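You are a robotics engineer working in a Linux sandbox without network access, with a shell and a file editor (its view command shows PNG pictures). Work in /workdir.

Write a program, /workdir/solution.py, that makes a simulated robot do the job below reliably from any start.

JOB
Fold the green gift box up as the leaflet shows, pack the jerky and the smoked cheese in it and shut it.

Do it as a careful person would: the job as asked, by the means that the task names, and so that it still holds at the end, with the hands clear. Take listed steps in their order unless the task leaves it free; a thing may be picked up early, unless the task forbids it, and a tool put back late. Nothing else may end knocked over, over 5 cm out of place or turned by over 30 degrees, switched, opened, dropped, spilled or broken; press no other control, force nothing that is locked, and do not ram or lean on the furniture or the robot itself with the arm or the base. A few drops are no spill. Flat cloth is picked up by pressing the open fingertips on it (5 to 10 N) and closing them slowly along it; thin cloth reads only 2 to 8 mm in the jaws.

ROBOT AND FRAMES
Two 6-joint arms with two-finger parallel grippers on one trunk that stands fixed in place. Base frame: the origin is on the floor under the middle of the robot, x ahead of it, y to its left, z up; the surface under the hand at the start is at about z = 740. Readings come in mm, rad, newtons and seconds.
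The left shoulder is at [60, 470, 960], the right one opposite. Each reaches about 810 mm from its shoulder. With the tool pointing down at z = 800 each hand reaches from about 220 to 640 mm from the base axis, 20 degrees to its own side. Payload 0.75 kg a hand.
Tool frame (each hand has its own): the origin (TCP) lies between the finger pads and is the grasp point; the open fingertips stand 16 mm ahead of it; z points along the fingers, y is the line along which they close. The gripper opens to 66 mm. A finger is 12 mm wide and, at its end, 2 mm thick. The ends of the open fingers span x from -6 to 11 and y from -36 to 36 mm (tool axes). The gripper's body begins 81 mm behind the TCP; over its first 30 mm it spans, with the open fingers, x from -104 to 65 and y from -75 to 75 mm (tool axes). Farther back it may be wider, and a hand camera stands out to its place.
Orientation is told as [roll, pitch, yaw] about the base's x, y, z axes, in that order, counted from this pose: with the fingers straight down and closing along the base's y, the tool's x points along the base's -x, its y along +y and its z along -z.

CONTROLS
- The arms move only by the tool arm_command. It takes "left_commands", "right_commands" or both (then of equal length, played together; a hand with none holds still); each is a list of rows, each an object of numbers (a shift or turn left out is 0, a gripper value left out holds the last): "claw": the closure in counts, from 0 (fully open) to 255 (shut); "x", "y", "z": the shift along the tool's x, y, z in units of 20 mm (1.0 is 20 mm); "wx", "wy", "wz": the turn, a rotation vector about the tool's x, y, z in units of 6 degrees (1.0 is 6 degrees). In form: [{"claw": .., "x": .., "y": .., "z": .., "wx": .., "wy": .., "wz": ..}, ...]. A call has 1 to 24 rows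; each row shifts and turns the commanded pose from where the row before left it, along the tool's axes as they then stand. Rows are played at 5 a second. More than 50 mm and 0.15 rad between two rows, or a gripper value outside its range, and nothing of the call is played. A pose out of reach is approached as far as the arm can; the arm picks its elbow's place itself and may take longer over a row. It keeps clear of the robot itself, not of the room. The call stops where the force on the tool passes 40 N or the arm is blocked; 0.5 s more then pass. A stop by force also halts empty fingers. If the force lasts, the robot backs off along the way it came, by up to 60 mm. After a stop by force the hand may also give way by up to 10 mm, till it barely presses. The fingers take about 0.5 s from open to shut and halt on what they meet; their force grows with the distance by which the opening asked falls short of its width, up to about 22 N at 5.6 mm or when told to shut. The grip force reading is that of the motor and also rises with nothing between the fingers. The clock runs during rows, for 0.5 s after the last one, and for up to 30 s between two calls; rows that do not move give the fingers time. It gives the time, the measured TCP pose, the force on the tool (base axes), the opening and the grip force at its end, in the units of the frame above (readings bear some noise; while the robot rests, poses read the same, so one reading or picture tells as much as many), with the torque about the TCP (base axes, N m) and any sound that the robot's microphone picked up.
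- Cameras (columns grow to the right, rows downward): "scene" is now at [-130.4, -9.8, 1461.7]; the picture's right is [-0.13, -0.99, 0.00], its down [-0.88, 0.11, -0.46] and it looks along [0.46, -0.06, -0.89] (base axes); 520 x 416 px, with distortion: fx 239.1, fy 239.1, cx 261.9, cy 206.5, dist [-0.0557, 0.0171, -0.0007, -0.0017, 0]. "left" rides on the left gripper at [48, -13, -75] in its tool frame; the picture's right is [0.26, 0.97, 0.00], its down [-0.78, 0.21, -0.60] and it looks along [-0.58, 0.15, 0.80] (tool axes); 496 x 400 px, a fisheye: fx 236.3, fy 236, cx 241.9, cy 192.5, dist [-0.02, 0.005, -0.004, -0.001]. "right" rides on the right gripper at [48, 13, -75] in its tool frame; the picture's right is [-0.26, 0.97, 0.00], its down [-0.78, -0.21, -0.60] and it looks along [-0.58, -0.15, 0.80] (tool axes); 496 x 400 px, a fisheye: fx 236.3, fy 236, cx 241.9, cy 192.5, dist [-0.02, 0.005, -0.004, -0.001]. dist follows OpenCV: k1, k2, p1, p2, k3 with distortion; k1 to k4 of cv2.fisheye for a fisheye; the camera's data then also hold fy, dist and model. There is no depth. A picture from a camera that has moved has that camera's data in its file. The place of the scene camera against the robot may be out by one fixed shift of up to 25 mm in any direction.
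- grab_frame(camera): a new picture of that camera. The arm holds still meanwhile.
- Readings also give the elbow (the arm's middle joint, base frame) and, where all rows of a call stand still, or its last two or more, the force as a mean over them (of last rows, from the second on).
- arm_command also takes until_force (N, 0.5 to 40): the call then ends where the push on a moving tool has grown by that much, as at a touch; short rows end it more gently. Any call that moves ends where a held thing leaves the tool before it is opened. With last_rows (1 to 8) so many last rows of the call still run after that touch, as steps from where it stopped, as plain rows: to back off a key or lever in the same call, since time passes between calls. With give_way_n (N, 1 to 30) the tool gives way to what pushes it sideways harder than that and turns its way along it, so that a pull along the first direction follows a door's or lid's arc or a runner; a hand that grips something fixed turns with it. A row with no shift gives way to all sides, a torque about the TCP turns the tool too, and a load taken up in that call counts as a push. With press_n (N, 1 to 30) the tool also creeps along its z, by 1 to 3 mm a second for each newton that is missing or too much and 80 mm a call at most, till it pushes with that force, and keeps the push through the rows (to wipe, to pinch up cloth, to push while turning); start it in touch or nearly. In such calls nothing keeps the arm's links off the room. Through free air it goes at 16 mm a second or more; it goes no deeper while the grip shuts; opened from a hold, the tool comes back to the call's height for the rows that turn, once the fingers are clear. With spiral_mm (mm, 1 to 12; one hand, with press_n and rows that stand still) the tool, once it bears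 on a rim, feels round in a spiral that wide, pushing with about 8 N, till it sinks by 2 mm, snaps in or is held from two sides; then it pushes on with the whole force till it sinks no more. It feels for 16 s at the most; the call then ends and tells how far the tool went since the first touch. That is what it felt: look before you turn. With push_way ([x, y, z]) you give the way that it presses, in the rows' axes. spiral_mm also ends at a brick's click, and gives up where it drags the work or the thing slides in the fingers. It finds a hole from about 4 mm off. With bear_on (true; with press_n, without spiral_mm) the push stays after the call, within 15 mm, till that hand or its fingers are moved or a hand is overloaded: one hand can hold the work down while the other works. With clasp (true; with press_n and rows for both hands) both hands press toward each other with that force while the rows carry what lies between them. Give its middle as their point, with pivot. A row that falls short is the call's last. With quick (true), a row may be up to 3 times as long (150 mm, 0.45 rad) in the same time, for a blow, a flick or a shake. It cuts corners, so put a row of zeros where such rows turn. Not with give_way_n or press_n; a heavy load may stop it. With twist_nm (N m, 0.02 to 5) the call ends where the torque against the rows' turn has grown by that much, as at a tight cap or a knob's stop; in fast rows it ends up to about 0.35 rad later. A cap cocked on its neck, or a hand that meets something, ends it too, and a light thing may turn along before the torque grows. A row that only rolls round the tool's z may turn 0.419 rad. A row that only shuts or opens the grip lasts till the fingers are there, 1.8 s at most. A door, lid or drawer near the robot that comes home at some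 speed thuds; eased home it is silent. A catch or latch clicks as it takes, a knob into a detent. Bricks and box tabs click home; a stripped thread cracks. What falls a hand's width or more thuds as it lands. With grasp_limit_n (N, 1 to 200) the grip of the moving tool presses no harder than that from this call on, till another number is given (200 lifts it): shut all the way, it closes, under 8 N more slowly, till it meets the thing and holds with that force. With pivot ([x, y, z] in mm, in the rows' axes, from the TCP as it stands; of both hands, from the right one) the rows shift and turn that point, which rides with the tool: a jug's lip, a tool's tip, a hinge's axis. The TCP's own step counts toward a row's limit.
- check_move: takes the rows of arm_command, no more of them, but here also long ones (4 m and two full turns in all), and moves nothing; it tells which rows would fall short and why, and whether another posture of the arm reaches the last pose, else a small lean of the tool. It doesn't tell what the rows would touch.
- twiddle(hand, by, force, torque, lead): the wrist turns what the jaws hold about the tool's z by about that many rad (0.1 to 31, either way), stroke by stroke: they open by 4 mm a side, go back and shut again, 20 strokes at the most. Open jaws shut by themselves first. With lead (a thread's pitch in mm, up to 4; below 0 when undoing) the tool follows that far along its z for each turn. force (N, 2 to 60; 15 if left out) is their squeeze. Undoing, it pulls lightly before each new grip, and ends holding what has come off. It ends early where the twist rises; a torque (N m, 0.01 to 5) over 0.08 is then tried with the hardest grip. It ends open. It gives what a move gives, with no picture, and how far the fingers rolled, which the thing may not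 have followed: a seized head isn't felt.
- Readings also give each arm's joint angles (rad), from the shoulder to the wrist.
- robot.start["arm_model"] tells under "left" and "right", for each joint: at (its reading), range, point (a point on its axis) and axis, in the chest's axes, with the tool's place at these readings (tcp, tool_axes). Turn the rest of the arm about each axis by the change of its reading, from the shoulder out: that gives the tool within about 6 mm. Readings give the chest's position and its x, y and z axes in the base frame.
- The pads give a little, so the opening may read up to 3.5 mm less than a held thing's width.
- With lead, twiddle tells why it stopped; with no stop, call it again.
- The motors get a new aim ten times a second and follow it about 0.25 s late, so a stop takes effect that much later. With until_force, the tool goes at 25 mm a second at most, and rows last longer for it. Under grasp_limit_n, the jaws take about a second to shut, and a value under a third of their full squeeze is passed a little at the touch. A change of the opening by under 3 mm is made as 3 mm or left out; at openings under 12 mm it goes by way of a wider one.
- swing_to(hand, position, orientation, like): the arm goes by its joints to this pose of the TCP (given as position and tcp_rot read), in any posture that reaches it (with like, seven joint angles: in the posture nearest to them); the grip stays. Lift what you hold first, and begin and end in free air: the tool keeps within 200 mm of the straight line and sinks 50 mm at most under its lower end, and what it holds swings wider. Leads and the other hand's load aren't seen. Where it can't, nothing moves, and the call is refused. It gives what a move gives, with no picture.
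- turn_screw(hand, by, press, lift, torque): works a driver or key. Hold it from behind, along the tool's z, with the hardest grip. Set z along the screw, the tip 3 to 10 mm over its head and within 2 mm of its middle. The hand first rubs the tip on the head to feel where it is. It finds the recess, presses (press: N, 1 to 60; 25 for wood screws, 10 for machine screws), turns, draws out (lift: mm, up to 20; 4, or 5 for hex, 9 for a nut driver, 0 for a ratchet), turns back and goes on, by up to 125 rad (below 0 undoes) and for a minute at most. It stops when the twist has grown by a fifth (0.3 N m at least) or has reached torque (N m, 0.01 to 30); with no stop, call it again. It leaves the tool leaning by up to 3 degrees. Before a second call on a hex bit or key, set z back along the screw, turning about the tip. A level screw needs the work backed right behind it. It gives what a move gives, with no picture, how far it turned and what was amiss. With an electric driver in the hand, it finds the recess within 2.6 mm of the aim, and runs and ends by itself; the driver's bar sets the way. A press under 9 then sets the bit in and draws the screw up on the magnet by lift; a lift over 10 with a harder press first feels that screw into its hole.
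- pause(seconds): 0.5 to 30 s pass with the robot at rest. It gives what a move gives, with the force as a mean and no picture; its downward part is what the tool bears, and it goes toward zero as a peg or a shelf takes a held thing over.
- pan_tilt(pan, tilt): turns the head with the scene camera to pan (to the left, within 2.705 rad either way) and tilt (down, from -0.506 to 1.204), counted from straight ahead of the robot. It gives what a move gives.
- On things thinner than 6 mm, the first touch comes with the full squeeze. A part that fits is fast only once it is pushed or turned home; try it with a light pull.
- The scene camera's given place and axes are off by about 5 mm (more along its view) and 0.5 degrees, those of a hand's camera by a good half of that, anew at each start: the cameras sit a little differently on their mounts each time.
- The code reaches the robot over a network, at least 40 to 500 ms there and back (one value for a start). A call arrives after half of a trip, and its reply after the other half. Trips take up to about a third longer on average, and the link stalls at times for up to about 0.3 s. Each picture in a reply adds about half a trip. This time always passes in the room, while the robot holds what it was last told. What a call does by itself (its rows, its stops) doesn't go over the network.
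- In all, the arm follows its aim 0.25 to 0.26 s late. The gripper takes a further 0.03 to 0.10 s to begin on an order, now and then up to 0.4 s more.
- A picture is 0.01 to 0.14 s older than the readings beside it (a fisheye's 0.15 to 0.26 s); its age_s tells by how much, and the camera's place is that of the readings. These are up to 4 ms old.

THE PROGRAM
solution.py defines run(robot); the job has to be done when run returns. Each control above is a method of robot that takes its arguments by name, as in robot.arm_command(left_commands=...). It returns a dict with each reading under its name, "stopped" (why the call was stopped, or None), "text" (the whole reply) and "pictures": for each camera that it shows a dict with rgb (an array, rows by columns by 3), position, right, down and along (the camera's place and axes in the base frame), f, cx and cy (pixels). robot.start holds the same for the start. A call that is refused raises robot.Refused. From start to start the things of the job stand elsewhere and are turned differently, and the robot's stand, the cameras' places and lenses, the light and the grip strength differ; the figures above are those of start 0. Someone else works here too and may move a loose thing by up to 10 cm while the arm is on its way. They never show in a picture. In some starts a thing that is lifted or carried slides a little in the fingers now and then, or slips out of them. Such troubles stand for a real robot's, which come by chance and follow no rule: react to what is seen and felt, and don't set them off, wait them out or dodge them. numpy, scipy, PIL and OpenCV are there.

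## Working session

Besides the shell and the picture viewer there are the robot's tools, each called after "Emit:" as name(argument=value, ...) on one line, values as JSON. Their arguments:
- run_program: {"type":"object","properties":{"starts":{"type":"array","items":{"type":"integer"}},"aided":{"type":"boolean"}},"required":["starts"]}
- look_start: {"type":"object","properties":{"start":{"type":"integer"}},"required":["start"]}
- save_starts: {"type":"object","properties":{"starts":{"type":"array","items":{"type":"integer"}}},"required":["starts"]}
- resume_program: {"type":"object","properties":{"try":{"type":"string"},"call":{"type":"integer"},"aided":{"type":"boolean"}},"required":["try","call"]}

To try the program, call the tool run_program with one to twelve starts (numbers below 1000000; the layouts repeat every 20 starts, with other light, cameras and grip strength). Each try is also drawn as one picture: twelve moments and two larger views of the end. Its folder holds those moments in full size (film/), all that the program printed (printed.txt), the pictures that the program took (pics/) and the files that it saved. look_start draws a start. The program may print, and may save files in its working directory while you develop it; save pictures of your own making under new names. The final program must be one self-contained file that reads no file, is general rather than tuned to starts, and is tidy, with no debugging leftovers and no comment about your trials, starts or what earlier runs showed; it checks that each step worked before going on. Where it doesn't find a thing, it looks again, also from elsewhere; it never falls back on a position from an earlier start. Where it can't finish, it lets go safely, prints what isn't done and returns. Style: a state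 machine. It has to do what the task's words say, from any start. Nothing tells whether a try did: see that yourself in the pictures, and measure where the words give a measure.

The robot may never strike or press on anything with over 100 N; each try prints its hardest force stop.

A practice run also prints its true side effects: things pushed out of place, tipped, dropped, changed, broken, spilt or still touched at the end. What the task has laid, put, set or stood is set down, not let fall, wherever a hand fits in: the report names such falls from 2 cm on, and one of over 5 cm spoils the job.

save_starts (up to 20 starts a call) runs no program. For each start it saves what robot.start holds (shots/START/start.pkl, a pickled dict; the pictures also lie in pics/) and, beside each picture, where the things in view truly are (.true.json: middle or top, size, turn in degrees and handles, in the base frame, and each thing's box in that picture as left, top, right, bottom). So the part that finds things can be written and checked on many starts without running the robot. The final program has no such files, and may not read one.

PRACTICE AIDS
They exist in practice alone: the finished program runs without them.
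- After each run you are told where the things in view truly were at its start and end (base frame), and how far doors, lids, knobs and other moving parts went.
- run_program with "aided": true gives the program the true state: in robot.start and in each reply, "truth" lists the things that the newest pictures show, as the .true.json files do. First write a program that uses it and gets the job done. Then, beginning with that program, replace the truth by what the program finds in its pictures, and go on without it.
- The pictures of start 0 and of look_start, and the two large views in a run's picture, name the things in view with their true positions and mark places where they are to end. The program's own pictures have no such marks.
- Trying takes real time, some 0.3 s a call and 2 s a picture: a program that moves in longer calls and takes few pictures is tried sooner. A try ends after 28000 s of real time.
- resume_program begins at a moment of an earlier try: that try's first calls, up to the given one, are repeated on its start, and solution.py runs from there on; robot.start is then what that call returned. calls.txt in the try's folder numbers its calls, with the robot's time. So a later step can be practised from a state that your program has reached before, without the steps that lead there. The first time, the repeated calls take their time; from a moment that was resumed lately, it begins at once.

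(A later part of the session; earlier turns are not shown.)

```bash
cd /workdir; sed -n 431,860p dev/parts/4_job.py
```

```text
            raise Trouble("the inner wall is not between the fingers")
        rig.go(right, [holding(15, 44), holding(0, 44), holding(0, 44, -10 * Z)], 10)
        rig.go(right, [holding(0, slope, -10 * Z) for slope in np.linspace(44, 98, 8)[1:]], angle=0.142)
        rig.pause(2)
        rig.go(right, [holding(f, 96, 3 * rising(90 - f), 27) for f in range(0, 71, 14)], 12)
        rig.pause(2)
        rig.go(right, [holding(52, 92, reach=27), holding(34, 88, reach=27)], 16, wait=0)
        rig.open(right, 27)
        rig.lift(right, 40)
        self.box.expect("front", 33, 8)
        self.box.expect("inner", 53, 8)

    def roll_front(self):
        """Rolls the inner wall over the ears into the box and squeezes the double wall shut."""
        rig, right, u = self.rig, self.right, 64
        self.hold_floor()
        self.look_at_front()
        if self.box.angle("front") + self.box.angle("inner") < 50:
            return ("crease_front",)

        def behind(v, z, lean, gap, force=NO_FORCE):
            return over_front(u, v, z, lean, gap, force, finger=1)

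        def spanning(front, top, inner, lean, force, reach=36, pitch=0):
            point, normal = on_inner_wall(front, top, inner, reach), rising(270 - front)
            gap = (1.5 - (point - FRONT_HINGE * V - 1.5 * Z) @ normal) / -(leaning(-90, lean, V)[:, 1] @ normal)
            return over_front(u, *point[1:], lean, min(gap, OPEN), force, pitch, finger=1)

        rig.go(right, [behind(-165, 108, 35, 40), behind(-160, 80, 50, 46), behind(-150, 68, 55, 46)], 20)
        rig.go(right, [behind(-132, 70, 55, 46), behind(-105, 77, 55, 46, V), spanning(65, 4, 74, 54, 1.5 * V - Z),
                       spanning(76, 5, 76, 46, 1.5 * V - 2 * Z), spanning(85, 8, 80, 35, V - 3 * Z)], 8)
        rig.go(right, [spanning(*folds, V - 5 * Z, 38, pitch) for *folds, pitch in (
            (88, 10, 102, 26, 2), (89, 12, 120, 18, 5), (90, 26, 124, 10, 8), (90, 44, 122, 4, 9))], 6)
        rig.go(right, [astride_front(u, 20, 0, 3, 9)], wait=3, grasp_limit_n=200)
        if not 5 < right.opening < 13:
            raise Trouble(f"the front wall reads {right.opening:.0f} mm between the fingers")
        for hinge, angle in (("front", 90), ("top", 60), ("inner", 120)):
            self.box.expect(hinge, angle, 2)
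        rig.lift(self.left, 20)
        rig.go(self.left, [shifted(rig.here(self.left), vec(-40, 60, 70))], wait=0)
        self.carry_by_front(self.work_x, 45)

    def latch_front(self):
        """Presses the wall's top down till the tabs click, while the right hand keeps it shut."""
        rig, left, right, u = self.rig, self.left, self.right, 64
        if not 5 < right.opening < 13:
            self.overlook()
            rig.travel(right, astride_front(u, 80, 56, pitch=9), wait=0)
            rig.go(right, [astride_front(u, 20, 56, pitch=9)])
            rig.grip(right)
        rig.go(right, [astride_front(u, 20, 14, 1, 9), astride_front(u, 26, 14, 1, -8)])
        rig.go(right, [astride_front(u, 26, 0, 0, -8)], wait=4, grasp_limit_n=10)
        axes = leaning(180, 2, -U)
        self.approach(left, Way(vec(-70, 10, 110), axes, gap=OPEN))
        rig.go(left, [Way(vec(-78, -75, 80), axes, gap=0), Way(vec(-72, -75.5, 70), axes)])
        rig.go(left, [Way(vec(-72, -75.5, 60), axes)], 4)
        left.pressing, clicks = True, rig.clicks
        for force, z in ((12, 58.5), (19, 57), (24, 56), (28, 56), (31, 56)):
            rig.go_both([Way(vec(-72, -75.5, z), axes, -force * Z)],
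                        [astride_front(u, 26 - force / 2.5, 0, 8, -8)], wait=3)
            if rig.clicks > clicks:
                break
        rig.open(right, 24)
        rig.lift(left, 30)
        if rig.clicks == clicks:
            raise Trouble("the tabs did not click")
        for hinge in ("front", "top", "inner"):
            self.box.expect(hinge, 90, 1)
        for su in (FAR, NEAR):
            for hinge in (("side", su), ("ear", su, FRONT)):
                self.box.expect(hinge, 89.5, 1)
        rig.go(left, [shifted(rig.here(left), vec(20, 190, 70))], wait=0)
        rig.lift(right, 60)

    # ---- the back wall and the lid

    def clamp_front(self, down=14):
        """Holds the box by the middle of its front wall and presses it on the table."""
        rig, right = self.rig, self.right
        if not 5 < right.opening < 13:
            rig.travel(right, astride_front(10, 80, 36), wait=0)
            rig.go(right, [astride_front(10, 18, 36)])
            if not 5 < rig.grip(right) < 13:
                raise Trouble("the front wall is not between the fingers")
        rig.go(right, [astride_front(10, 18 - down / 7, 0, down)])

    def release_front(self):
        if self.right.opening < 13:
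            self.rig.open(self.right, 24)
            self.rig.lift(self.right, 80)

    def look_at_lid(self, unsure=("back",)):
        self.approach(self.left, Way(vec(-60, 250, 230), facing(-40), gap=OPEN), unsure)

    def hold_box_at(self, y, x=None):
        """Looks at the box and has the right hand hold it square at its place."""
        x = x or self.work_x
        self.look_at_lid()
        if not self.is_at(x, y):
            self.clamp_front(0)
            self.carry_by_front(x, y)
            self.look_at_lid()
        self.clamp_front()

    def raise_back(self):
        """Tips the box to get a finger under the lid, and lifts the back wall upright by it."""
        rig, left, right = self.rig, self.left, self.right
        self.hold_box_at(45)

        def under(back, lid, elevation):
            return by_finger(on_lid(back, lid, 285) - 1.5 * rising(elevation + 90), from_behind(elevation), OPEN, 1)

        rig.travel(left, Way(vec(0, 375, 125), from_behind(25), gap=OPEN), wait=0)
        tilt = np.clip(15 - 0.6 * self.box.angle("back"), 0, 15)
        rig.go(right, [astride_front(10, 18, 0, 5, tilt=tilt)], angle=0.06, wait=2)
        rig.go(left, [Way(vec(0, 345, 100), from_behind(25)), Way(vec(0, 285, 85), from_behind(25))])
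        rig.go(right, [astride_front(10, 18, 0, 5), astride_front(10, 16, 0, 14)], angle=0.06)
        rig.go(left, [under(*pose) for pose in (
            (12, 6, 35), (25, 14, 50), (40, 18, 62), (58, 18, 70), (72, 18, 76), (86, 18, 80))], 25)
        rig.pause(2)
        rig.go(left, [under(*pose) for pose in ((65, 10, 68), (45, 4, 55), (36, 0, 42))], 25, wait=0)
        rig.go(left, [shifted(rig.here(left), 70 * rising(45))], wait=0)
        self.box.expect("back", 38)
        self.box.expect("lid", 0, 2)
        self.look_at_lid()
        if self.box.angle("back") < 28:
            raise Trouble("the back wall has not stayed up")

    def fold_wing(self, su, top=156, slant=33):
        """Turns a wing in two grips; the second is slanted to keep the fingers off the lid."""
        rig, left, wing = self.rig, self.left, ("wing", su)
        self.hold_box_at(45, max(self.work_x, 358) if su == NEAR else self.work_x)
        back, lid, start = self.box.angle("back"), self.box.angle("lid"), self.box.angle(wing)
        along, normal = rising(back + lid), rising(back + lid + 90)

        def holding(angle, slanted=0, off=0, gap=None):
            out = cos(angle) * su * U + sin(angle) * normal
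            wrist = cos(slanted * slant) * along + sin(slanted * slant) * out
            point = on_lid(back, lid, 245 + 3 * slanted) + su * WING_HINGE * U + (35 - 2 * slanted) * out
            return Way(point + off * wrist, tool(-wrist, np.cross(out, along)), gap=gap)

        def pinch():
            if rig.grip(left) < 1:
                raise Trouble("a wing is not between the fingers")

        rig.travel(left, holding(start, off=100, gap=40), wait=0)
        rig.go(left, [holding(start)])
        if start < 70:
            pinch()
            rig.go(left, [holding(a) for a in [*np.arange(start + 8, 88, 8), 88, 80, 72]], angle=0.142, wait=0)
            start = 72
            self.box.expect(wing, 45, 15)
        rig.go(left, [holding(start, gap=14), holding(start), holding(start, 1)], angle=0.142, wait=0)
        pinch()
        rig.go(left, [holding(a, 1) for a in np.linspace(start, top, 12)[1:]], angle=0.142)
        rig.pause(4)
        rig.go(left, [holding(a, 1) for a in np.linspace(top, 90, 9)[1:]], angle=0.142, wait=0)
        rig.open(left, 24)
        rig.go(left, [holding(90, 1, 50), shifted(holding(90, 1, 50), 50 * along)], wait=0)
        self.box.expect(wing, 86)
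        self.box.expect("flap", -15, 10)
        self.box.expect("back", back, 2)
        self.look_at_lid([wing])
        if self.box.angle(wing) < 75:
            raise Trouble(f"a wing stands at only {self.box.angle(wing):.0f} degrees")

    def fold_flap(self, top=122, low=18):
        rig, left = self.rig, self.left
        self.hold_box_at(45)
        back, lid, start = self.box.angle("back"), self.box.angle("lid"), max(self.box.angle("flap"), -12)

        def holding(back_wall, angle, off=0, gap=None):
            slope = back_wall + lid + angle
            return Way(on_lid(back_wall, lid, FLAP_HINGE) + (14 + off) * rising(slope), from_behind(slope), gap=gap)

        rig.travel(left, holding(back, start, 70, 50), wait=0)
        rig.go(left, [holding(back, start)])
        if rig.grip(left) < 1:
            raise Trouble("the flap is not between the fingers")
        rig.go(left, [holding(np.interp(a, [start, start + 85], [back, low]), a)
                      for a in np.linspace(start, top, 18)[1:]], angle=0.142)
        rig.pause(3)
        rig.go(left, [holding(np.interp(a, [68, top], [back, low]), a) for a in np.linspace(top, 68, 7)[1:]],
               angle=0.142, wait=0)
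        rig.open(left, 24)
        rig.go(left, [holding(back, 68, 50)], wait=0)
        self.box.expect("flap", 68)
        self.box.expect("back", 33)
        self.look_at_lid(["back", "flap"])
        if self.box.angle("flap") < 45:
            raise Trouble("the flap has not stayed up")
        self.carry_by_front(self.work_x, -5)
        self.release_front()
        self.rest(left)

    # ---- the food

    def grasp_axes(self, place, leans=((0, 0), (0, 10), (15, 0), (30, 0), (30, 10), (42, 0), (42, 12))):
        """The most upright tool axes with which the right hand can take a pack at x, y, yaw."""
        point = vec(*place[:2], TABLE + 7)
        inward = unit((self.right.chain.points[0] - point) * [1, 1, 0])
        along = heading(place[2]) * np.sign(heading(place[2]) @ inward)
        across = np.cross(Z, along)
        for pitch, roll in leans:
            for sign in (1, -1):
                axes = turn(along, sign * roll) @ turn(across, pitch) @ tool(-Z, -across)
                if self.can_hold(point, axes):
                    return axes
        return None

    def can_hold(self, point, axes):
        """Whether the right hand has room and reach to spare for a pose in the base frame."""
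        outward = unit((point - self.right.chain.points[0]) * [1, 1, 0])
        body = point + np.array([(x, y, -97) for x in (-104, 65) for y in (-75, 75)]) @ axes.T
        return (np.all((body[:, 0] > PLATE_EDGE + 35) | (body[:, 2] > PLATE_TOP + 35))
                and self.right.joints(point + 25 * outward, axes) is not None)

    def search_table(self, name):
        """Finds a pack on the table with the scene camera, or else with the right hand's."""
        rig, corners = self.rig, ((220, -480), (700, 120))
        self.rest(self.right)
        score, place = self.box.find_pack(rig.picture("scene"), name, *corners)
        for way in (Way(vec(320, -280, 260), facing(30)), Way(vec(400, -150, 260), facing(-60))):
            if score < 0.27:
                rig.use(vec(0, 0, 0))
                rig.travel(self.right, way)
                rig.pause(0.5)
                score, place = self.box.find_pack(rig.picture("right"), name, *corners)
        if score < 0.27:
            raise Trouble(f"the {name} is not to be seen")
        return place

    def close_look(self, name, place):
        """Looks at a pack from close by and at a slant, against the glare of its film."""
        rig, right, best = self.rig, self.right, (0.27, None)
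        rig.use(vec(0, 0, 0))
        for swing in (0, 60, -60):
            inward = unit((right.chain.points[0] - vec(*place[:2], 0)) * [1, 1, 0])
            azimuth = np.degrees(np.arctan2(-inward[1], -inward[0])) + swing
            spot = vec(*place[:2], 75) - 70 * heading(azimuth)
            spot += inward * max(0, np.linalg.norm((spot - right.chain.points[0])[:2]) - 560)
            rig.travel(right, Way(np.maximum(spot, [260, -450, 0]), facing(azimuth), gap=OPEN))
            rig.pause(0.5)
            found = self.box.find_pack(rig.picture("right"), name, place[:2] - 120, place[:2] + 120)
            if found[0] > best[0] and np.linalg.norm(found[1][:2] - place[:2]) > 25:
                place, best = found[1], found
                continue
            best = max(best, found, key=lambda f: f[0])
            if best[0] > 0.55:
                break
        if best[1] is None:
            raise Trouble(f"the {name} is not where it was")
        return best[1]

    def pick(self, name, place, axes):
        rig, right = self.rig, self.right
        rig.use(vec(0, 0, 0))
        way = Way(vec(*place[:2], 7 + abs(axes[2, 1]) * 25), axes, gap=OPEN)
        rig.travel(right, shifted(way, 60 * Z), wait=0)
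        rig.go(right, [shifted(way, 25 * Z), way], 20, wait=2)
        if abs(rig.grip(right, 6, wait=7) - PACKS[name].width) > 5:
            raise Trouble(f"the {name} is not between the fingers")
        rig.go(right, [shifted(way, 32 * Z)._replace(gap=0)], 15, wait=0, carrying=True)
        return way.point[2]

    def put(self, name, way):
        """Lowers the held pack onto what is under a way and lets it go."""
        rig, right, width = self.rig, self.right, PACKS[name].width
        if right.opening < width - 6:
            raise Trouble(f"the {name} has slipped out of the fingers")
        rig.go(right, [shifted(way, 18 * Z)], 20, wait=0, carrying=True)
        rig.go(right, [way._replace(force=-2 * Z)], 6, carrying=True)
        rig.open(right, width + 9)
        rig.lift(right, 85)

    def in_the_way(self, name, place):
        """Whether a pack lies where the box or the hands will have to go."""
        x, y, _ = footprint(PACKS[name], place, 5, 5).T
        dx = x - self.work_x
        return np.any((y > -220) & (dx > -80) & (dx < 75) | (y > -125) & (abs(dx) < 130) | (y > -40) & (dx < 190))

    def set_aside(self, name, place):
        """Moves a pack to the nearest bare spot where it is out of the way and easy to take."""
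        rig, pack = self.rig, PACKS[name]
        self.rest(self.right)
        view = rig.picture("scene")
        bare = view.woody & (view.light > -0.4) & (view.yellow < 0.14)
        place = self.close_look(name, place)
        axes, camera = self.grasp_axes(place), self.box.camera(view, self.box.x)[:2]
        if axes is None:
            raise Trouble(f"the {name} is out of reach")
        spots = [vec(x, y, place[2] + twist) for x in range(300, 521, 15) for y in range(-400, -159, 15)
                 for twist in (0, 45, -45)]
        for spot in sorted(spots, key=lambda s: np.linalg.norm(s - place)):
            points = footprint(pack, spot, 12, 30)
            off = (points - vec(*place[:2], 0)) @ turn(Z, place[2])
            own = np.all(np.abs(off[:, :2]) < vec(pack.length, pack.width) / 2 + 16, 1)
            free = own | (view.sample(bare, view.project(points + TABLE * Z, *camera)) > 0.5)
            turned = turn(Z, spot[2] - place[2]) @ axes
            if (free.all() and not self.in_the_way(name, spot + [0, 8, 0])
                    and self.can_hold(vec(*spot[:2], TABLE + 7), turned)
                    and self.grasp_axes(spot, [(0, 0)]) is not None):
                way = Way(vec(*spot[:2], self.pick(name, place, axes) + 0.5), turned)
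                rig.travel(self.right, shifted(way, 32 * Z), wait=0, carrying=True)
                self.put(name, way)
                return spot
        raise Trouble(f"there is no bare spot for the {name}")

    def make_room(self):
        for name in PACKS:
            place = self.search_table(name)
            if self.in_the_way(name, place):
                self.set_aside(name, place)
        self.rest(self.right)

    def look_inside(self):
        """Looks into the open box with the right hand and tells where each pack lies in it."""
        rig = self.rig
        rig.use(self.box.pose)
        self.approach(self.right, Way(vec(0, -115, 130), facing(90, -90, -5), gap=OPEN), ["back"])
        view, middle, inside = self.rig.last_view, self.box.pose[:2], {}
        for name in PACKS:
            score, place = self.box.find_pack(view, name, middle - 70, middle + 70)
            if score > 0.2:
                inside[name] = place
        return inside

    def lies_well(self, name, place):
        """Whether a pack in the box leaves room for the wings and the flap."""
        u, v, _ = ((footprint(PACKS[name], place) - vec(*self.box.pose[:2], 0)) @ turn(Z, self.box.pose[2])).T
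        return np.abs(u).max() < 75 and -64 < v.min() and v.max() < 80

    def pack(self, name):
        rig, right = self.rig, self.right
        place = self.look_inside().get(name)
        if place is None:
            place = self.search_table(name)
            if self.grasp_axes(place, [(0, 0)]) is None:
                place = self.set_aside(name, place)
            place = self.close_look(name, place)
        elif self.lies_well(name, place):
            return
        axes = self.grasp_axes(place, [(0, 0)])
        if axes is None:
            raise Trouble(f"the {name} is out of reach")
        height = self.pick(name, place, axes)
        rig.use(self.box.pose)
        way, here = Way(vec(PACKS[name].slot, 6, height + CARD + 0.5), tool(-Z, -U)), rig.here(right)
        if here.point[1] < -175:
            rig.travel(right, Way(vec(here.point[0], -175, here.point[2]), here.axes), wait=0, carrying=True)
        rig.go(right, [shifted(rig.here(right), 40 * Z)], wait=0, carrying=True)
        rig.travel(right, shifted(way, 68 * Z), carrying=True)
        self.put(name, way)
        place = self.look_inside().get(name)
        if place is None or not self.lies_well(name, place):
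            raise Trouble(f"the {name} does not lie as it should in the box")

    # ---- shutting the box

    def shut_lid(self):
        """The left hand brings the lid over, the right one backs the box and then tucks the flap in."""
        rig, left, right = self.rig, self.left, self.right
        self.hold_box_at(-5)

        def bearing(ajar, reach, elevation):
            return against_lid(ajar, reach, elevation, 3 * rising(270 - ajar))

        def tucking(ajar, flap, off=0, force=0):
            slope = 180 - ajar + flap
            point = on_lid(90, 90 - ajar, FLAP_HINGE) + 25 * rising(slope) - (2.5 + off) * rising(slope + 90)
            return over_front(*point, 58, 0, force * rising(slope + 90), 4)

        def backing(z, lean, gap, force=0):
            return over_front(10, -83.5, z, lean, gap, force * V, 4)

        rig.travel(left, behind_lid(320, 150, 30), wait=0)
        rig.go(left, [behind_lid(280, 88, 25), behind_lid(215, 82, 25)])
        rig.go(left, [behind_lid(165, 100, 30), behind_lid(125, 118, 38),
                      against_lid(90, 68, 45), against_lid(84, 65, 46, -V)], 15)
        rig.go(right, [astride_front(10, 18, 0), backing(22, 0, 18), backing(38, 0, 18, 2), backing(39, 15, 20, 2),
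                       backing(40, 32, 24, 3), backing(42, 48, 26, 3)], wait=0)
        rig.go(left, [bearing(74, 62, 48), bearing(64, 59, 50), bearing(56, 57, 52)], 8)
        rig.go(left, [bearing(48, 55, 54), bearing(44, 54, 55)], 5)
        rig.go(right, [over_front(10, -92, 52, 50, 26, pitch=4), over_front(0, -125, 75, 58, 0, pitch=4)], wait=0)
        rig.go(left, [bearing(36, 53, 55), bearing(28, 52, 55), bearing(22, 52, 55)], 5)
        rig.go(right, [tucking(22, 60, 22), tucking(22, 66)], 10)
        rig.go_both([against_lid(22, 52, 55, -3 * Z - push * V) for push in (2, 4)],
                    [tucking(22, 85, 0, 3), tucking(22, 102, 0, 4), tucking(22, 116, 0, 5)], 5, wait=2)
        rig.go_both([against_lid(ajar, 52, 55, -4 * Z - 4 * V) for ajar in (19, 16, 13)],
                    [tucking(ajar, 94 + ajar, 0, 5) for ajar in (19, 16, 13)], 10, wait=2)
        rig.go_both([against_lid(13, 52, 55, -4 * Z)], [tucking(13, 100, 5), tucking(13, 100, 35)], 12)
        rig.go(left, [against_lid(7, 52, 55, -4 * Z)], wait=2)
        self.box.expect("back", 90, 1)
        self.box.expect("lid", 85, 4)
        self.box.expect("flap", 92, 2)
        for su in (FAR, NEAR):
            self.box.expect(("wing", su), 88, 1)
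            self.box.expect(("ear", su, BACK), 89.5, 1)

    def press_lid(self):
        """Presses the lid down flush, and sees that it stays so with the hands away."""
        rig, right, axes = self.rig, self.right, leaning(-90, 30, V)
        rig.travel(right, Way(vec(0, -100, 120), axes, gap=0), wait=0)
        rig.go(right, [Way(vec(0, -58, 105), axes), Way(vec(0, -60, 70), axes, -2 * Z)])
        rig.lift(self.left, 60)
        aim = 63
        for _ in range(5):
            rig.go(right, [Way(vec(0, -60, aim), axes, -4 * Z)], 4, wait=3)
            proud = rig.felt(right)[2] - 55.5
            if proud < 1:
                break
            aim -= min(0.8 * proud + 0.5, 5)
        rig.lift(right, 50)
        self.box.expect("lid", 90, 3)
        self.look(right, Way(vec(0, -200, 130), facing(90, -90, 10), gap=OPEN), ["lid"])
        for arm in rig.arms:
            self.rest(arm)
        if proud > 3 or self.box.angle("lid") < 84:
            raise Trouble("the lid is not down")


def run(robot):
    Job(robot).run()
```

```bash
cd /workdir; cat dev/parts/2_vision.py
```

```text
# ---------------------------------------------------------------- seeing

class View:
    """One picture: its lens, its colours against the table's wood, and its green outline."""

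    def __init__(self, camera, picture):
        self.camera = camera
        self.lens = {key: picture[key] for key in ("model", "dist", "f", "fy", "cx", "cy")}
        self.position = vec(*picture["position"])
        self.axes = Rotation.from_matrix(
            np.stack([picture["right"], picture["down"], picture["along"]], 1)).as_matrix()
        self.rgb = cv2.GaussianBlur(picture["rgb"].astype(np.float32), (0, 0), 0.7)
        warmth = self.rgb[..., 0] - self.rgb[..., 2]
        wood = np.median(self.rgb[warmth > 0.6 * np.percentile(warmth, 96)], 0)
        red, green, blue = np.log((self.rgb + 8) / (wood + 8)).transpose(2, 0, 1)
        self.light = np.maximum(red, green)
        self.yellow = (red + green) / 2 - blue
        self.purple = (red + blue) / 2 - green
        self.green = (green - red > 0.3) & (self.purple < -0.1) & (green > -2.1)
        self.woody = (np.abs(self.purple) < 0.1) & (np.abs(self.yellow - 0.08) < 0.2) & (self.light > -1.3)
        self.other = ~self.green & (self.woody | (self.light > -0.45))
        near_green = cv2.dilate(self.green.astype(np.uint8), np.ones((5, 5))) > 0
        self.white = ramp(self.yellow, -0.03, -0.14) * (self.light > -0.45) * ~near_green
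        self.trace_outline()

    def trace_outline(self):
        """Finds the points, with their normals, where green card meets something light."""
        mask = cv2.morphologyEx(self.green.astype(np.uint8), cv2.MORPH_OPEN, np.ones((2, 2)))
        contours, _ = cv2.findContours(mask, cv2.RETR_LIST, cv2.CHAIN_APPROX_NONE)
        points = np.vstack([c[:, 0] for c in contours if len(c) > 30] + [np.zeros((1, 2))])
        soft = cv2.GaussianBlur(mask.astype(np.float32), (0, 0), 2)
        normals = -np.stack([self.sample(np.gradient(soft, axis=a), points) for a in (1, 0)], 1)
        normals /= np.linalg.norm(normals, axis=1, keepdims=True) + 1e-9
        offsets = np.arange(-3.5, 3.6, 0.5)
        across = points[:, None] + normals[:, None] * offsets[:, None]
        profile = self.sample(self.rgb[..., 1] - self.rgb[..., 0], across)
        inside, outside = profile[:, :3].mean(1), profile[:, -3:].mean(1)
        share = np.clip((profile - outside[:, None]) / np.maximum(inside - outside, 1)[:, None], 0, 1)
        points = points + normals * (0.5 * share.sum(1) - 3.75)[:, None]
        keep = (self.sample(self.other, points + 3 * normals) > 0.5) & (inside - outside > 10)
        keep[-1] = True
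        self.edges, self.normals = points[keep], normals[keep]
        self.tree = cKDTree(np.c_[self.edges, 15 * self.normals])

    @staticmethod
    def sample(image, pixels):
        return map_coordinates(image.astype(np.float32), [pixels[..., 1], pixels[..., 0]], order=1)

    def project(self, points, position, axes):
        """The pixels of points in the base frame, with the camera at the given pose."""
        x, y, z = np.moveaxis((points - position) @ axes, -1, 0)
        lens, k = self.lens, self.lens["dist"]
        if lens["model"] == "fisheye":
            radius = np.hypot(x, y) + 1e-9
            angle = np.arctan2(radius, z)
            t = np.minimum(angle, 1.3) ** 2
            scale = angle * (1 + t * (k[0] + t * (k[1] + t * (k[2] + t * k[3])))) / radius
            a, b = x * scale, y * scale
        else:
            x, y = x / np.maximum(z, 1), y / np.maximum(z, 1)
            t = x * x + y * y
            scale = 1 + t * (k[0] + t * (k[1] + t * k[4]))
            a = x * scale + 2 * k[2] * x * y + k[3] * (t + 2 * x * x)
            b = y * scale + 2 * k[3] * x * y + k[2] * (t + 2 * y * y)
        return np.stack([lens["f"] * a + lens["cx"], lens["fy"] * b + lens["cy"]], -1)


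Outline = namedtuple("Outline", "points pixels normals gradient panels")
Fit = namedtuple("Fit", "x spread matched share")


class Estimate:
    """A Kalman filter over the errors of arms and cameras and the pose and folds of the box.

    For each arm it holds six joint offsets, the shift and turn of its camera on the mount and
    the shift of its base. The last six numbers are a picture's own error of pose.
    """

    ARMS = {"left": slice(0, 15), "right": slice(15, 30)}
    SCENE, POSE, FOLDS, JITTER = slice(30, 36), slice(36, 39), slice(39, 53), slice(53, 59)
    ARM_SPREAD = [0.04] * 6 + [3] * 3 + [0.006] * 3 + [3] * 3
    LOOSE = vec(25, 25, 8)

    def __init__(self, start):
        self.chains = {hand: Chain(start, hand) for hand in self.ARMS}
        self.mounts = {}
        for hand in self.ARMS:
            view, (position, axes) = View(hand, start["pictures"][hand]), read_pose(start, hand)
            self.mounts[hand] = axes.T @ (view.position - position), axes.T @ view.axes
        self.x = np.zeros(59)
        self.spread = np.diag(np.r_[self.ARM_SPREAD * 2, [15] * 3, [0.01] * 3, self.LOOSE,
                                    [0.3] * 14, [0.6] * 3, [0.002] * 3] ** 2)

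    @property
    def pose(self):
        return self.x[self.POSE].copy()

    def index(self, hinge):
        return self.FOLDS.start + HINGES.index(hinge)

    def angle(self, hinge):
        return self.x[self.index(hinge)]

    def doubt(self, hinge):
        return np.sqrt(self.spread[self.index(hinge), self.index(hinge)])

    @staticmethod
    def loosened(spread, where, deviations):
        spread, where = spread.copy(), np.r_[where]
        spread[where, :] = spread[:, where] = 0
        spread[where, where] = np.square(deviations)
        return spread

    def expect(self, hinge, angle, deviation=5.0):
        self.x[self.index(hinge)] = angle
        self.spread = self.loosened(self.spread, self.index(hinge), deviation)

    def expect_pose(self, pose):
        self.x[self.POSE] = pose
        self.spread = self.loosened(self.spread, self.POSE, self.LOOSE)

    def end_calibration(self):
        self.spread = self.loosened(self.spread, slice(0, self.POSE.start), 0)
        self.spread = self.loosened(self.spread, self.JITTER, [1] * 3 + [0.004] * 3)

    def touched(self, hand, q, height):
        """Takes in that the fingertips are at this height with the joints at q."""
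        position, axes, jacobian, _ = self.chains[hand].forward(q + self.x[self.ARMS[hand]][:6])
        row = np.zeros(len(self.x))
        row[self.ARMS[hand]] = np.r_[jacobian[2] + np.cross(jacobian[3:].T, TIP * axes[:, 2])[:, 2],
                                     np.zeros(6), Z]
        error = height - position[2] - TIP * axes[2, 2] - self.x[self.ARMS[hand]][14]
        gain = self.spread @ row / (row @ self.spread @ row + 0.6 ** 2)
        self.x += gain * error
        self.spread -= np.outer(gain, row @ self.spread)

    def view(self, camera, picture, q=None):
        view = View(camera, picture)
        if camera in self.ARMS:
            offset, tilt = self.mounts[camera]
            axes = view.axes @ tilt.T
            view.q, _ = self.chains[camera].inverse(view.position - axes @ offset, axes, q)
        return view

    def camera(self, view, x):
        """The camera's true pose, and how it shifts and turns with each number of x."""
        twists = np.zeros((6, len(x)))
        twists[:, self.JITTER] = np.eye(6)
        if view.camera in self.ARMS:
            errors, (offset, tilt) = x[self.ARMS[view.camera]], self.mounts[view.camera]
            position, axes, jacobian, _ = self.chains[view.camera].forward(view.q + errors[:6])
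            lever = axes @ (offset + errors[6:9])
            jacobian[:3] += np.cross(jacobian[3:].T, lever).T
            twists[:, self.ARMS[view.camera]] = np.c_[jacobian, np.kron(np.eye(2), axes), np.eye(6, 3)]
            position, axes = position + lever + errors[12:], axes @ spin(errors[9:12]) @ tilt
        else:
            twists[:, self.SCENE] = np.eye(6)
            position, axes = view.position + x[self.SCENE][:3], spin(x[self.SCENE][3:]) @ view.axes
        return position + x[self.JITTER][:3], spin(x[self.JITTER][3:]) @ axes, twists

    def placed(self, x):
        """For each panel, the rotation and shift that take it from the blank to the base frame."""
        placed = {"floor": (turn(Z, x[self.POSE][2]), vec(*x[self.POSE][:2], TABLE))}
        for name, angle in zip(HINGES, x[self.FOLDS]):
            panel = PANELS[name]
            rotation, shift = placed[panel.parent]
            fold = turn(np.cross(panel.outward, Z), angle)
            placed[name] = rotation @ fold, shift + rotation @ (panel.hinge - fold @ panel.hinge)
        return placed

    def drawn(self, view, x):
        """The mask of the box in the picture, and the rims of the faces that the camera sees."""
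        position, axes, _ = self.camera(view, x)
        mask, faces = np.zeros(view.green.shape, np.uint8), []
        for name, (rotation, shift) in self.placed(x).items():
            points = RIMS[name][0] @ rotation.T + shift
            face = rotation[:, 2] * CARD / 2 * np.sign((position - points[0]) @ rotation[:, 2])
            pixels = view.project(points + face, position, axes)
            cv2.fillPoly(mask, [np.round(pixels * 16).astype(np.int32)], 1, shift=4)
            faces.append((points + face, RIMS[name][1] @ rotation.T))
        return mask, faces

    def outline(self, view, x):
        """The points of the model that lie on its outline in the picture."""
        position, axes, _ = self.camera(view, x)
        mask, faces = self.drawn(view, x)
        points, directions = (np.vstack(part) for part in zip(*faces))
        panels = np.repeat(np.arange(len(faces)), [len(face[0]) for face in faces])
        pixels = view.project(points, position, axes)
        slopes = np.stack([view.project(points + 0.1 * e, position, axes) - pixels for e in np.eye(3)], 2) / 0.1
        tangents = np.einsum("nij,nj->ni", slopes, directions)
        normals = tangents[:, ::-1] * [1, -1] / (np.linalg.norm(tangents, axis=1, keepdims=True) + 1e-9)
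        ahead, behind = ((view.sample(mask, pixels + s * 2.5 * normals)
                          + view.sample(mask, pixels + s * 4 * normals)) / 2 for s in (1, -1))
        normals[ahead > behind] *= -1
        at_plate = points[:, 0] + (position - points)[:, 0] * np.clip(
            (PLATE_TOP - points[:, 2]) / np.maximum(position[2] - points[:, 2], 1), 0, 1)
        keep = ((np.minimum(ahead, behind) < 0.05) & (np.maximum(ahead, behind) > 0.7)
                & np.all((pixels > 6) & (pixels < np.array(mask.shape[::-1]) - 7), 1)
                & (at_plate > PLATE_EDGE + 12))
        gradient = np.einsum("ni,nij->nj", normals, slopes)
        return Outline(points[keep], pixels[keep], normals[keep], gradient[keep], panels[keep])

    def jacobian(self, view, x, outline):
        """How far each outline point moves along its normal with each number of x."""
        def by_twist(point):
            return np.c_[outline.gradient, np.cross(outline.points - point, outline.gradient)]
        position, _, twists = self.camera(view, x)
        jacobian, placed = -by_twist(position) @ twists, self.placed(x)
        jacobian[:, self.POSE] = by_twist(placed["floor"][1])[:, [0, 1, 5]] * [1, 1, np.radians(1)]
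        for number, name in enumerate(PANELS):
            mine = outline.panels == number
            while name != "floor" and mine.any():
                (rotation, shift), panel = placed[name], PANELS[name]
                axis = rotation @ np.cross(panel.outward, Z) * np.radians(1)
                jacobian[mine, self.index(name)] = by_twist(rotation @ panel.hinge + shift)[mine, 3:] @ axis
                name = panel.parent
        return jacobian

    def fit(self, view, prior, spread, x, slack=1.0):
        """Draws the model's outline, starting at x, onto the outline in the picture."""
        matched, share, narrowed = 0, 0.0, spread
        for _ in range(12):
            outline = self.outline(view, x)
            if len(outline.points) < 10:
                return Fit(prior, spread, 0, 0.0)
            jacobian = self.jacobian(view, x, outline)
            noise = np.hypot(0.5, 0.8 * np.linalg.norm(outline.gradient, axis=1))
            play = slack * np.sqrt(np.einsum("ni,ij,nj->n", jacobian, spread, jacobian))
            sigma = np.hypot(noise, np.minimum(play, 25 * slack))
            _, nearest = view.tree.query(np.c_[outline.pixels, 15 * outline.normals])
            offsets = view.edges[nearest] - outline.pixels
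            errors = np.sum(offsets * outline.normals, 1)
            found = ((np.linalg.norm(offsets, axis=1) < 3 + 3 * sigma)
                     & (np.sum(view.normals[nearest] * outline.normals, 1) > 0.8))
            weights = found / (3 * sigma ** 2) / (1 + (errors / (2 * sigma)) ** 2) ** 2
            narrowed = np.linalg.solve(np.eye(len(x)) + spread @ (jacobian.T * weights) @ jacobian, spread)
            x = prior + narrowed @ (jacobian.T @ (weights * (errors + jacobian @ (x - prior))))
            slack *= 0.6
            good = found & (np.abs(errors) < 2.5 * noise)
            in_sight = good | np.all([view.sample(view.green | view.other, outline.pixels + s * outline.normals) > 0.9
                                      for s in (-5, 5)], 0)
            matched, share = good.sum(), good.sum() / max(in_sight.sum(), 1)
        return Fit(x, (narrowed + narrowed.T) / 2, matched, share)

    def search(self, view, x, reach, yaws):
        """The best pose of the box on a coarse grid around x."""
        position, axes, _ = self.camera(view, x)
        green, other = (cv2.GaussianBlur(m.astype(np.float32), (0, 0), 1.5) for m in (view.green, view.other))
        steps = np.arange(-reach, reach + 1, 8.0)
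        shifts = np.array([(dx, dy, 0) for dx in steps for dy in steps])
        best = -np.inf, x
        for yaw in yaws:
            turned = x.copy()
            turned[self.POSE] += [0, 0, yaw]
            outline = self.outline(view, turned)
            points, gradient = outline.points[::3], outline.gradient[::3]
            outward = 8 * gradient / np.linalg.norm(gradient, axis=1, keepdims=True)
            inner, outer = (view.project(points + s * outward + shifts[:, None], position, axes) for s in (-1, 1))
            scores = np.sum(view.sample(green, inner) * view.sample(other, outer), 1)
            turned[self.POSE] += shifts[scores.argmax()]
            best = max(best, (scores.max(), turned), key=lambda b: b[0])
        return best[1]

    def scan(self, view, x, hinge):
        """Sets one fold of x to the angle that covers the picture's green best."""
        expected, costs = x[self.index(hinge)], []
        angles = np.arange(-42 if "flap" in hinge or "ear" in hinge else 0, 131, 6)
        for angle in angles:
            x[self.index(hinge)] = angle
            mask = self.drawn(view, x)[0] > 0
            costs.append(np.sum(mask & view.other) + np.sum(~mask & view.green))
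        x[self.index(hinge)] = angles[np.argmin(costs + 3.0 * np.abs(angles - expected))]

    def observe(self, view, unsure=(), anywhere=False):
        """Takes in a picture and tells whether the box was found in it.

        The folds in unsure are tried through their whole range. A box that is no longer where
        it was is searched for around that place.
        """
        for hinge in unsure:
            self.expect(hinge, self.angle(hinge))
        prior, loose = self.x.copy(), self.loosened(self.spread, self.POSE, self.LOOSE)
        fit = self.fit(view, prior, loose, prior)
        if fit.share < 0.8 or fit.matched < 40:
            reach, yaws = (200, range(-180, 180, 6)) if anywhere else (120, range(-30, 31, 5))
            moved = self.search(view, prior, reach, yaws)
            other = self.fit(view, moved, loose, moved, 0.4)
            if other.matched * other.share > 1.3 * fit.matched * fit.share:
                fit, prior = other, moved
        if unsure:
            x = fit.x.copy()
            for hinge in unsure:
                self.scan(view, x, hinge)
                prior[self.index(hinge)] = x[self.index(hinge)]
            fit = self.fit(view, prior, loose, x, 0.6)
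        if fit.share < 0.55 or fit.matched < 30:
            return False
        shift = fit.x[self.POSE] - self.pose
        if shift @ np.linalg.solve((fit.spread + self.spread)[self.POSE, self.POSE], shift) < 20:
            prior[self.POSE] = self.pose
            fit = self.fit(view, prior, self.spread, fit.x, 0.1)
        jitter = np.sqrt(np.diag(self.spread)[self.JITTER])
        self.x, self.spread = fit.x, self.loosened(fit.spread, self.JITTER, jitter)
        self.x[self.JITTER] = 0
        return True

    def from_above(self, view, image, xs, ys, height):
        """An image of the view laid onto a level plane: a row for each x, a column for each y."""
        position, axes, _ = self.camera(view, self.x)
        grid = np.stack(np.meshgrid(xs, ys, [TABLE + height], indexing="ij"), -1)[:, :, 0]
        return view.sample(image, view.project(grid, position, axes))

    def find_pack(self, view, name, low, high):
        """The best match, from 0 to 1, for a pack between two corners, and its x, y and yaw."""
        pack, cell = PACKS[name], 2.0
        if name == "jerky":
            colour = ramp(view.purple, 0.03, 0.12) * ramp(view.light, -0.1, -0.3) * (view.yellow + 2 * view.purple > -0.05)
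        else:
            colour = ramp(view.yellow, 0.05, 0.2) * ramp(view.light, -0.6, -0.25) * ramp(view.purple, 0.01, -0.03) * ~view.green
        xs, ys = (np.arange(a - 70, b + 71, cell) for a, b in zip(low, high))
        body = self.from_above(view, colour, xs, ys, 0.65 * pack.height)
        label = self.from_above(view, view.white, xs, ys, pack.height)
        dx, dy = np.mgrid[-35:36, -35:36] * cell
        best = 0.0, None
        for yaw in range(0, 180, 3):
            def inside(length, width):
                along, across = dx * cos(yaw) + dy * sin(yaw), dy * cos(yaw) - dx * sin(yaw)
                return (np.clip((length / 2 - abs(along)) / cell + 0.5, 0, 1)
                        * np.clip((width / 2 - abs(across)) / cell + 0.5, 0, 1))
            whole, middle = inside(pack.length, pack.width), inside(pack.length * 0.55, pack.width * 0.45)
            ring, around = whole - middle, inside(pack.length + 20, pack.width + 20) - whole
            shape = cv2.filter2D(body, -1, ring / ring.sum() - around / around.sum()).clip(0)
            labelled = cv2.filter2D(label, -1, middle / middle.sum() - ring / ring.sum()).clip(0)
            score = (shape ** 0.65 * labelled ** 0.35)[35:-35, 35:-35]
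            i, j = np.unravel_index(score.argmax(), score.shape)
            if score[i, j] > best[0]:
                best = score[i, j], vec(xs[i + 35], ys[j + 35], yaw)
        return best
```

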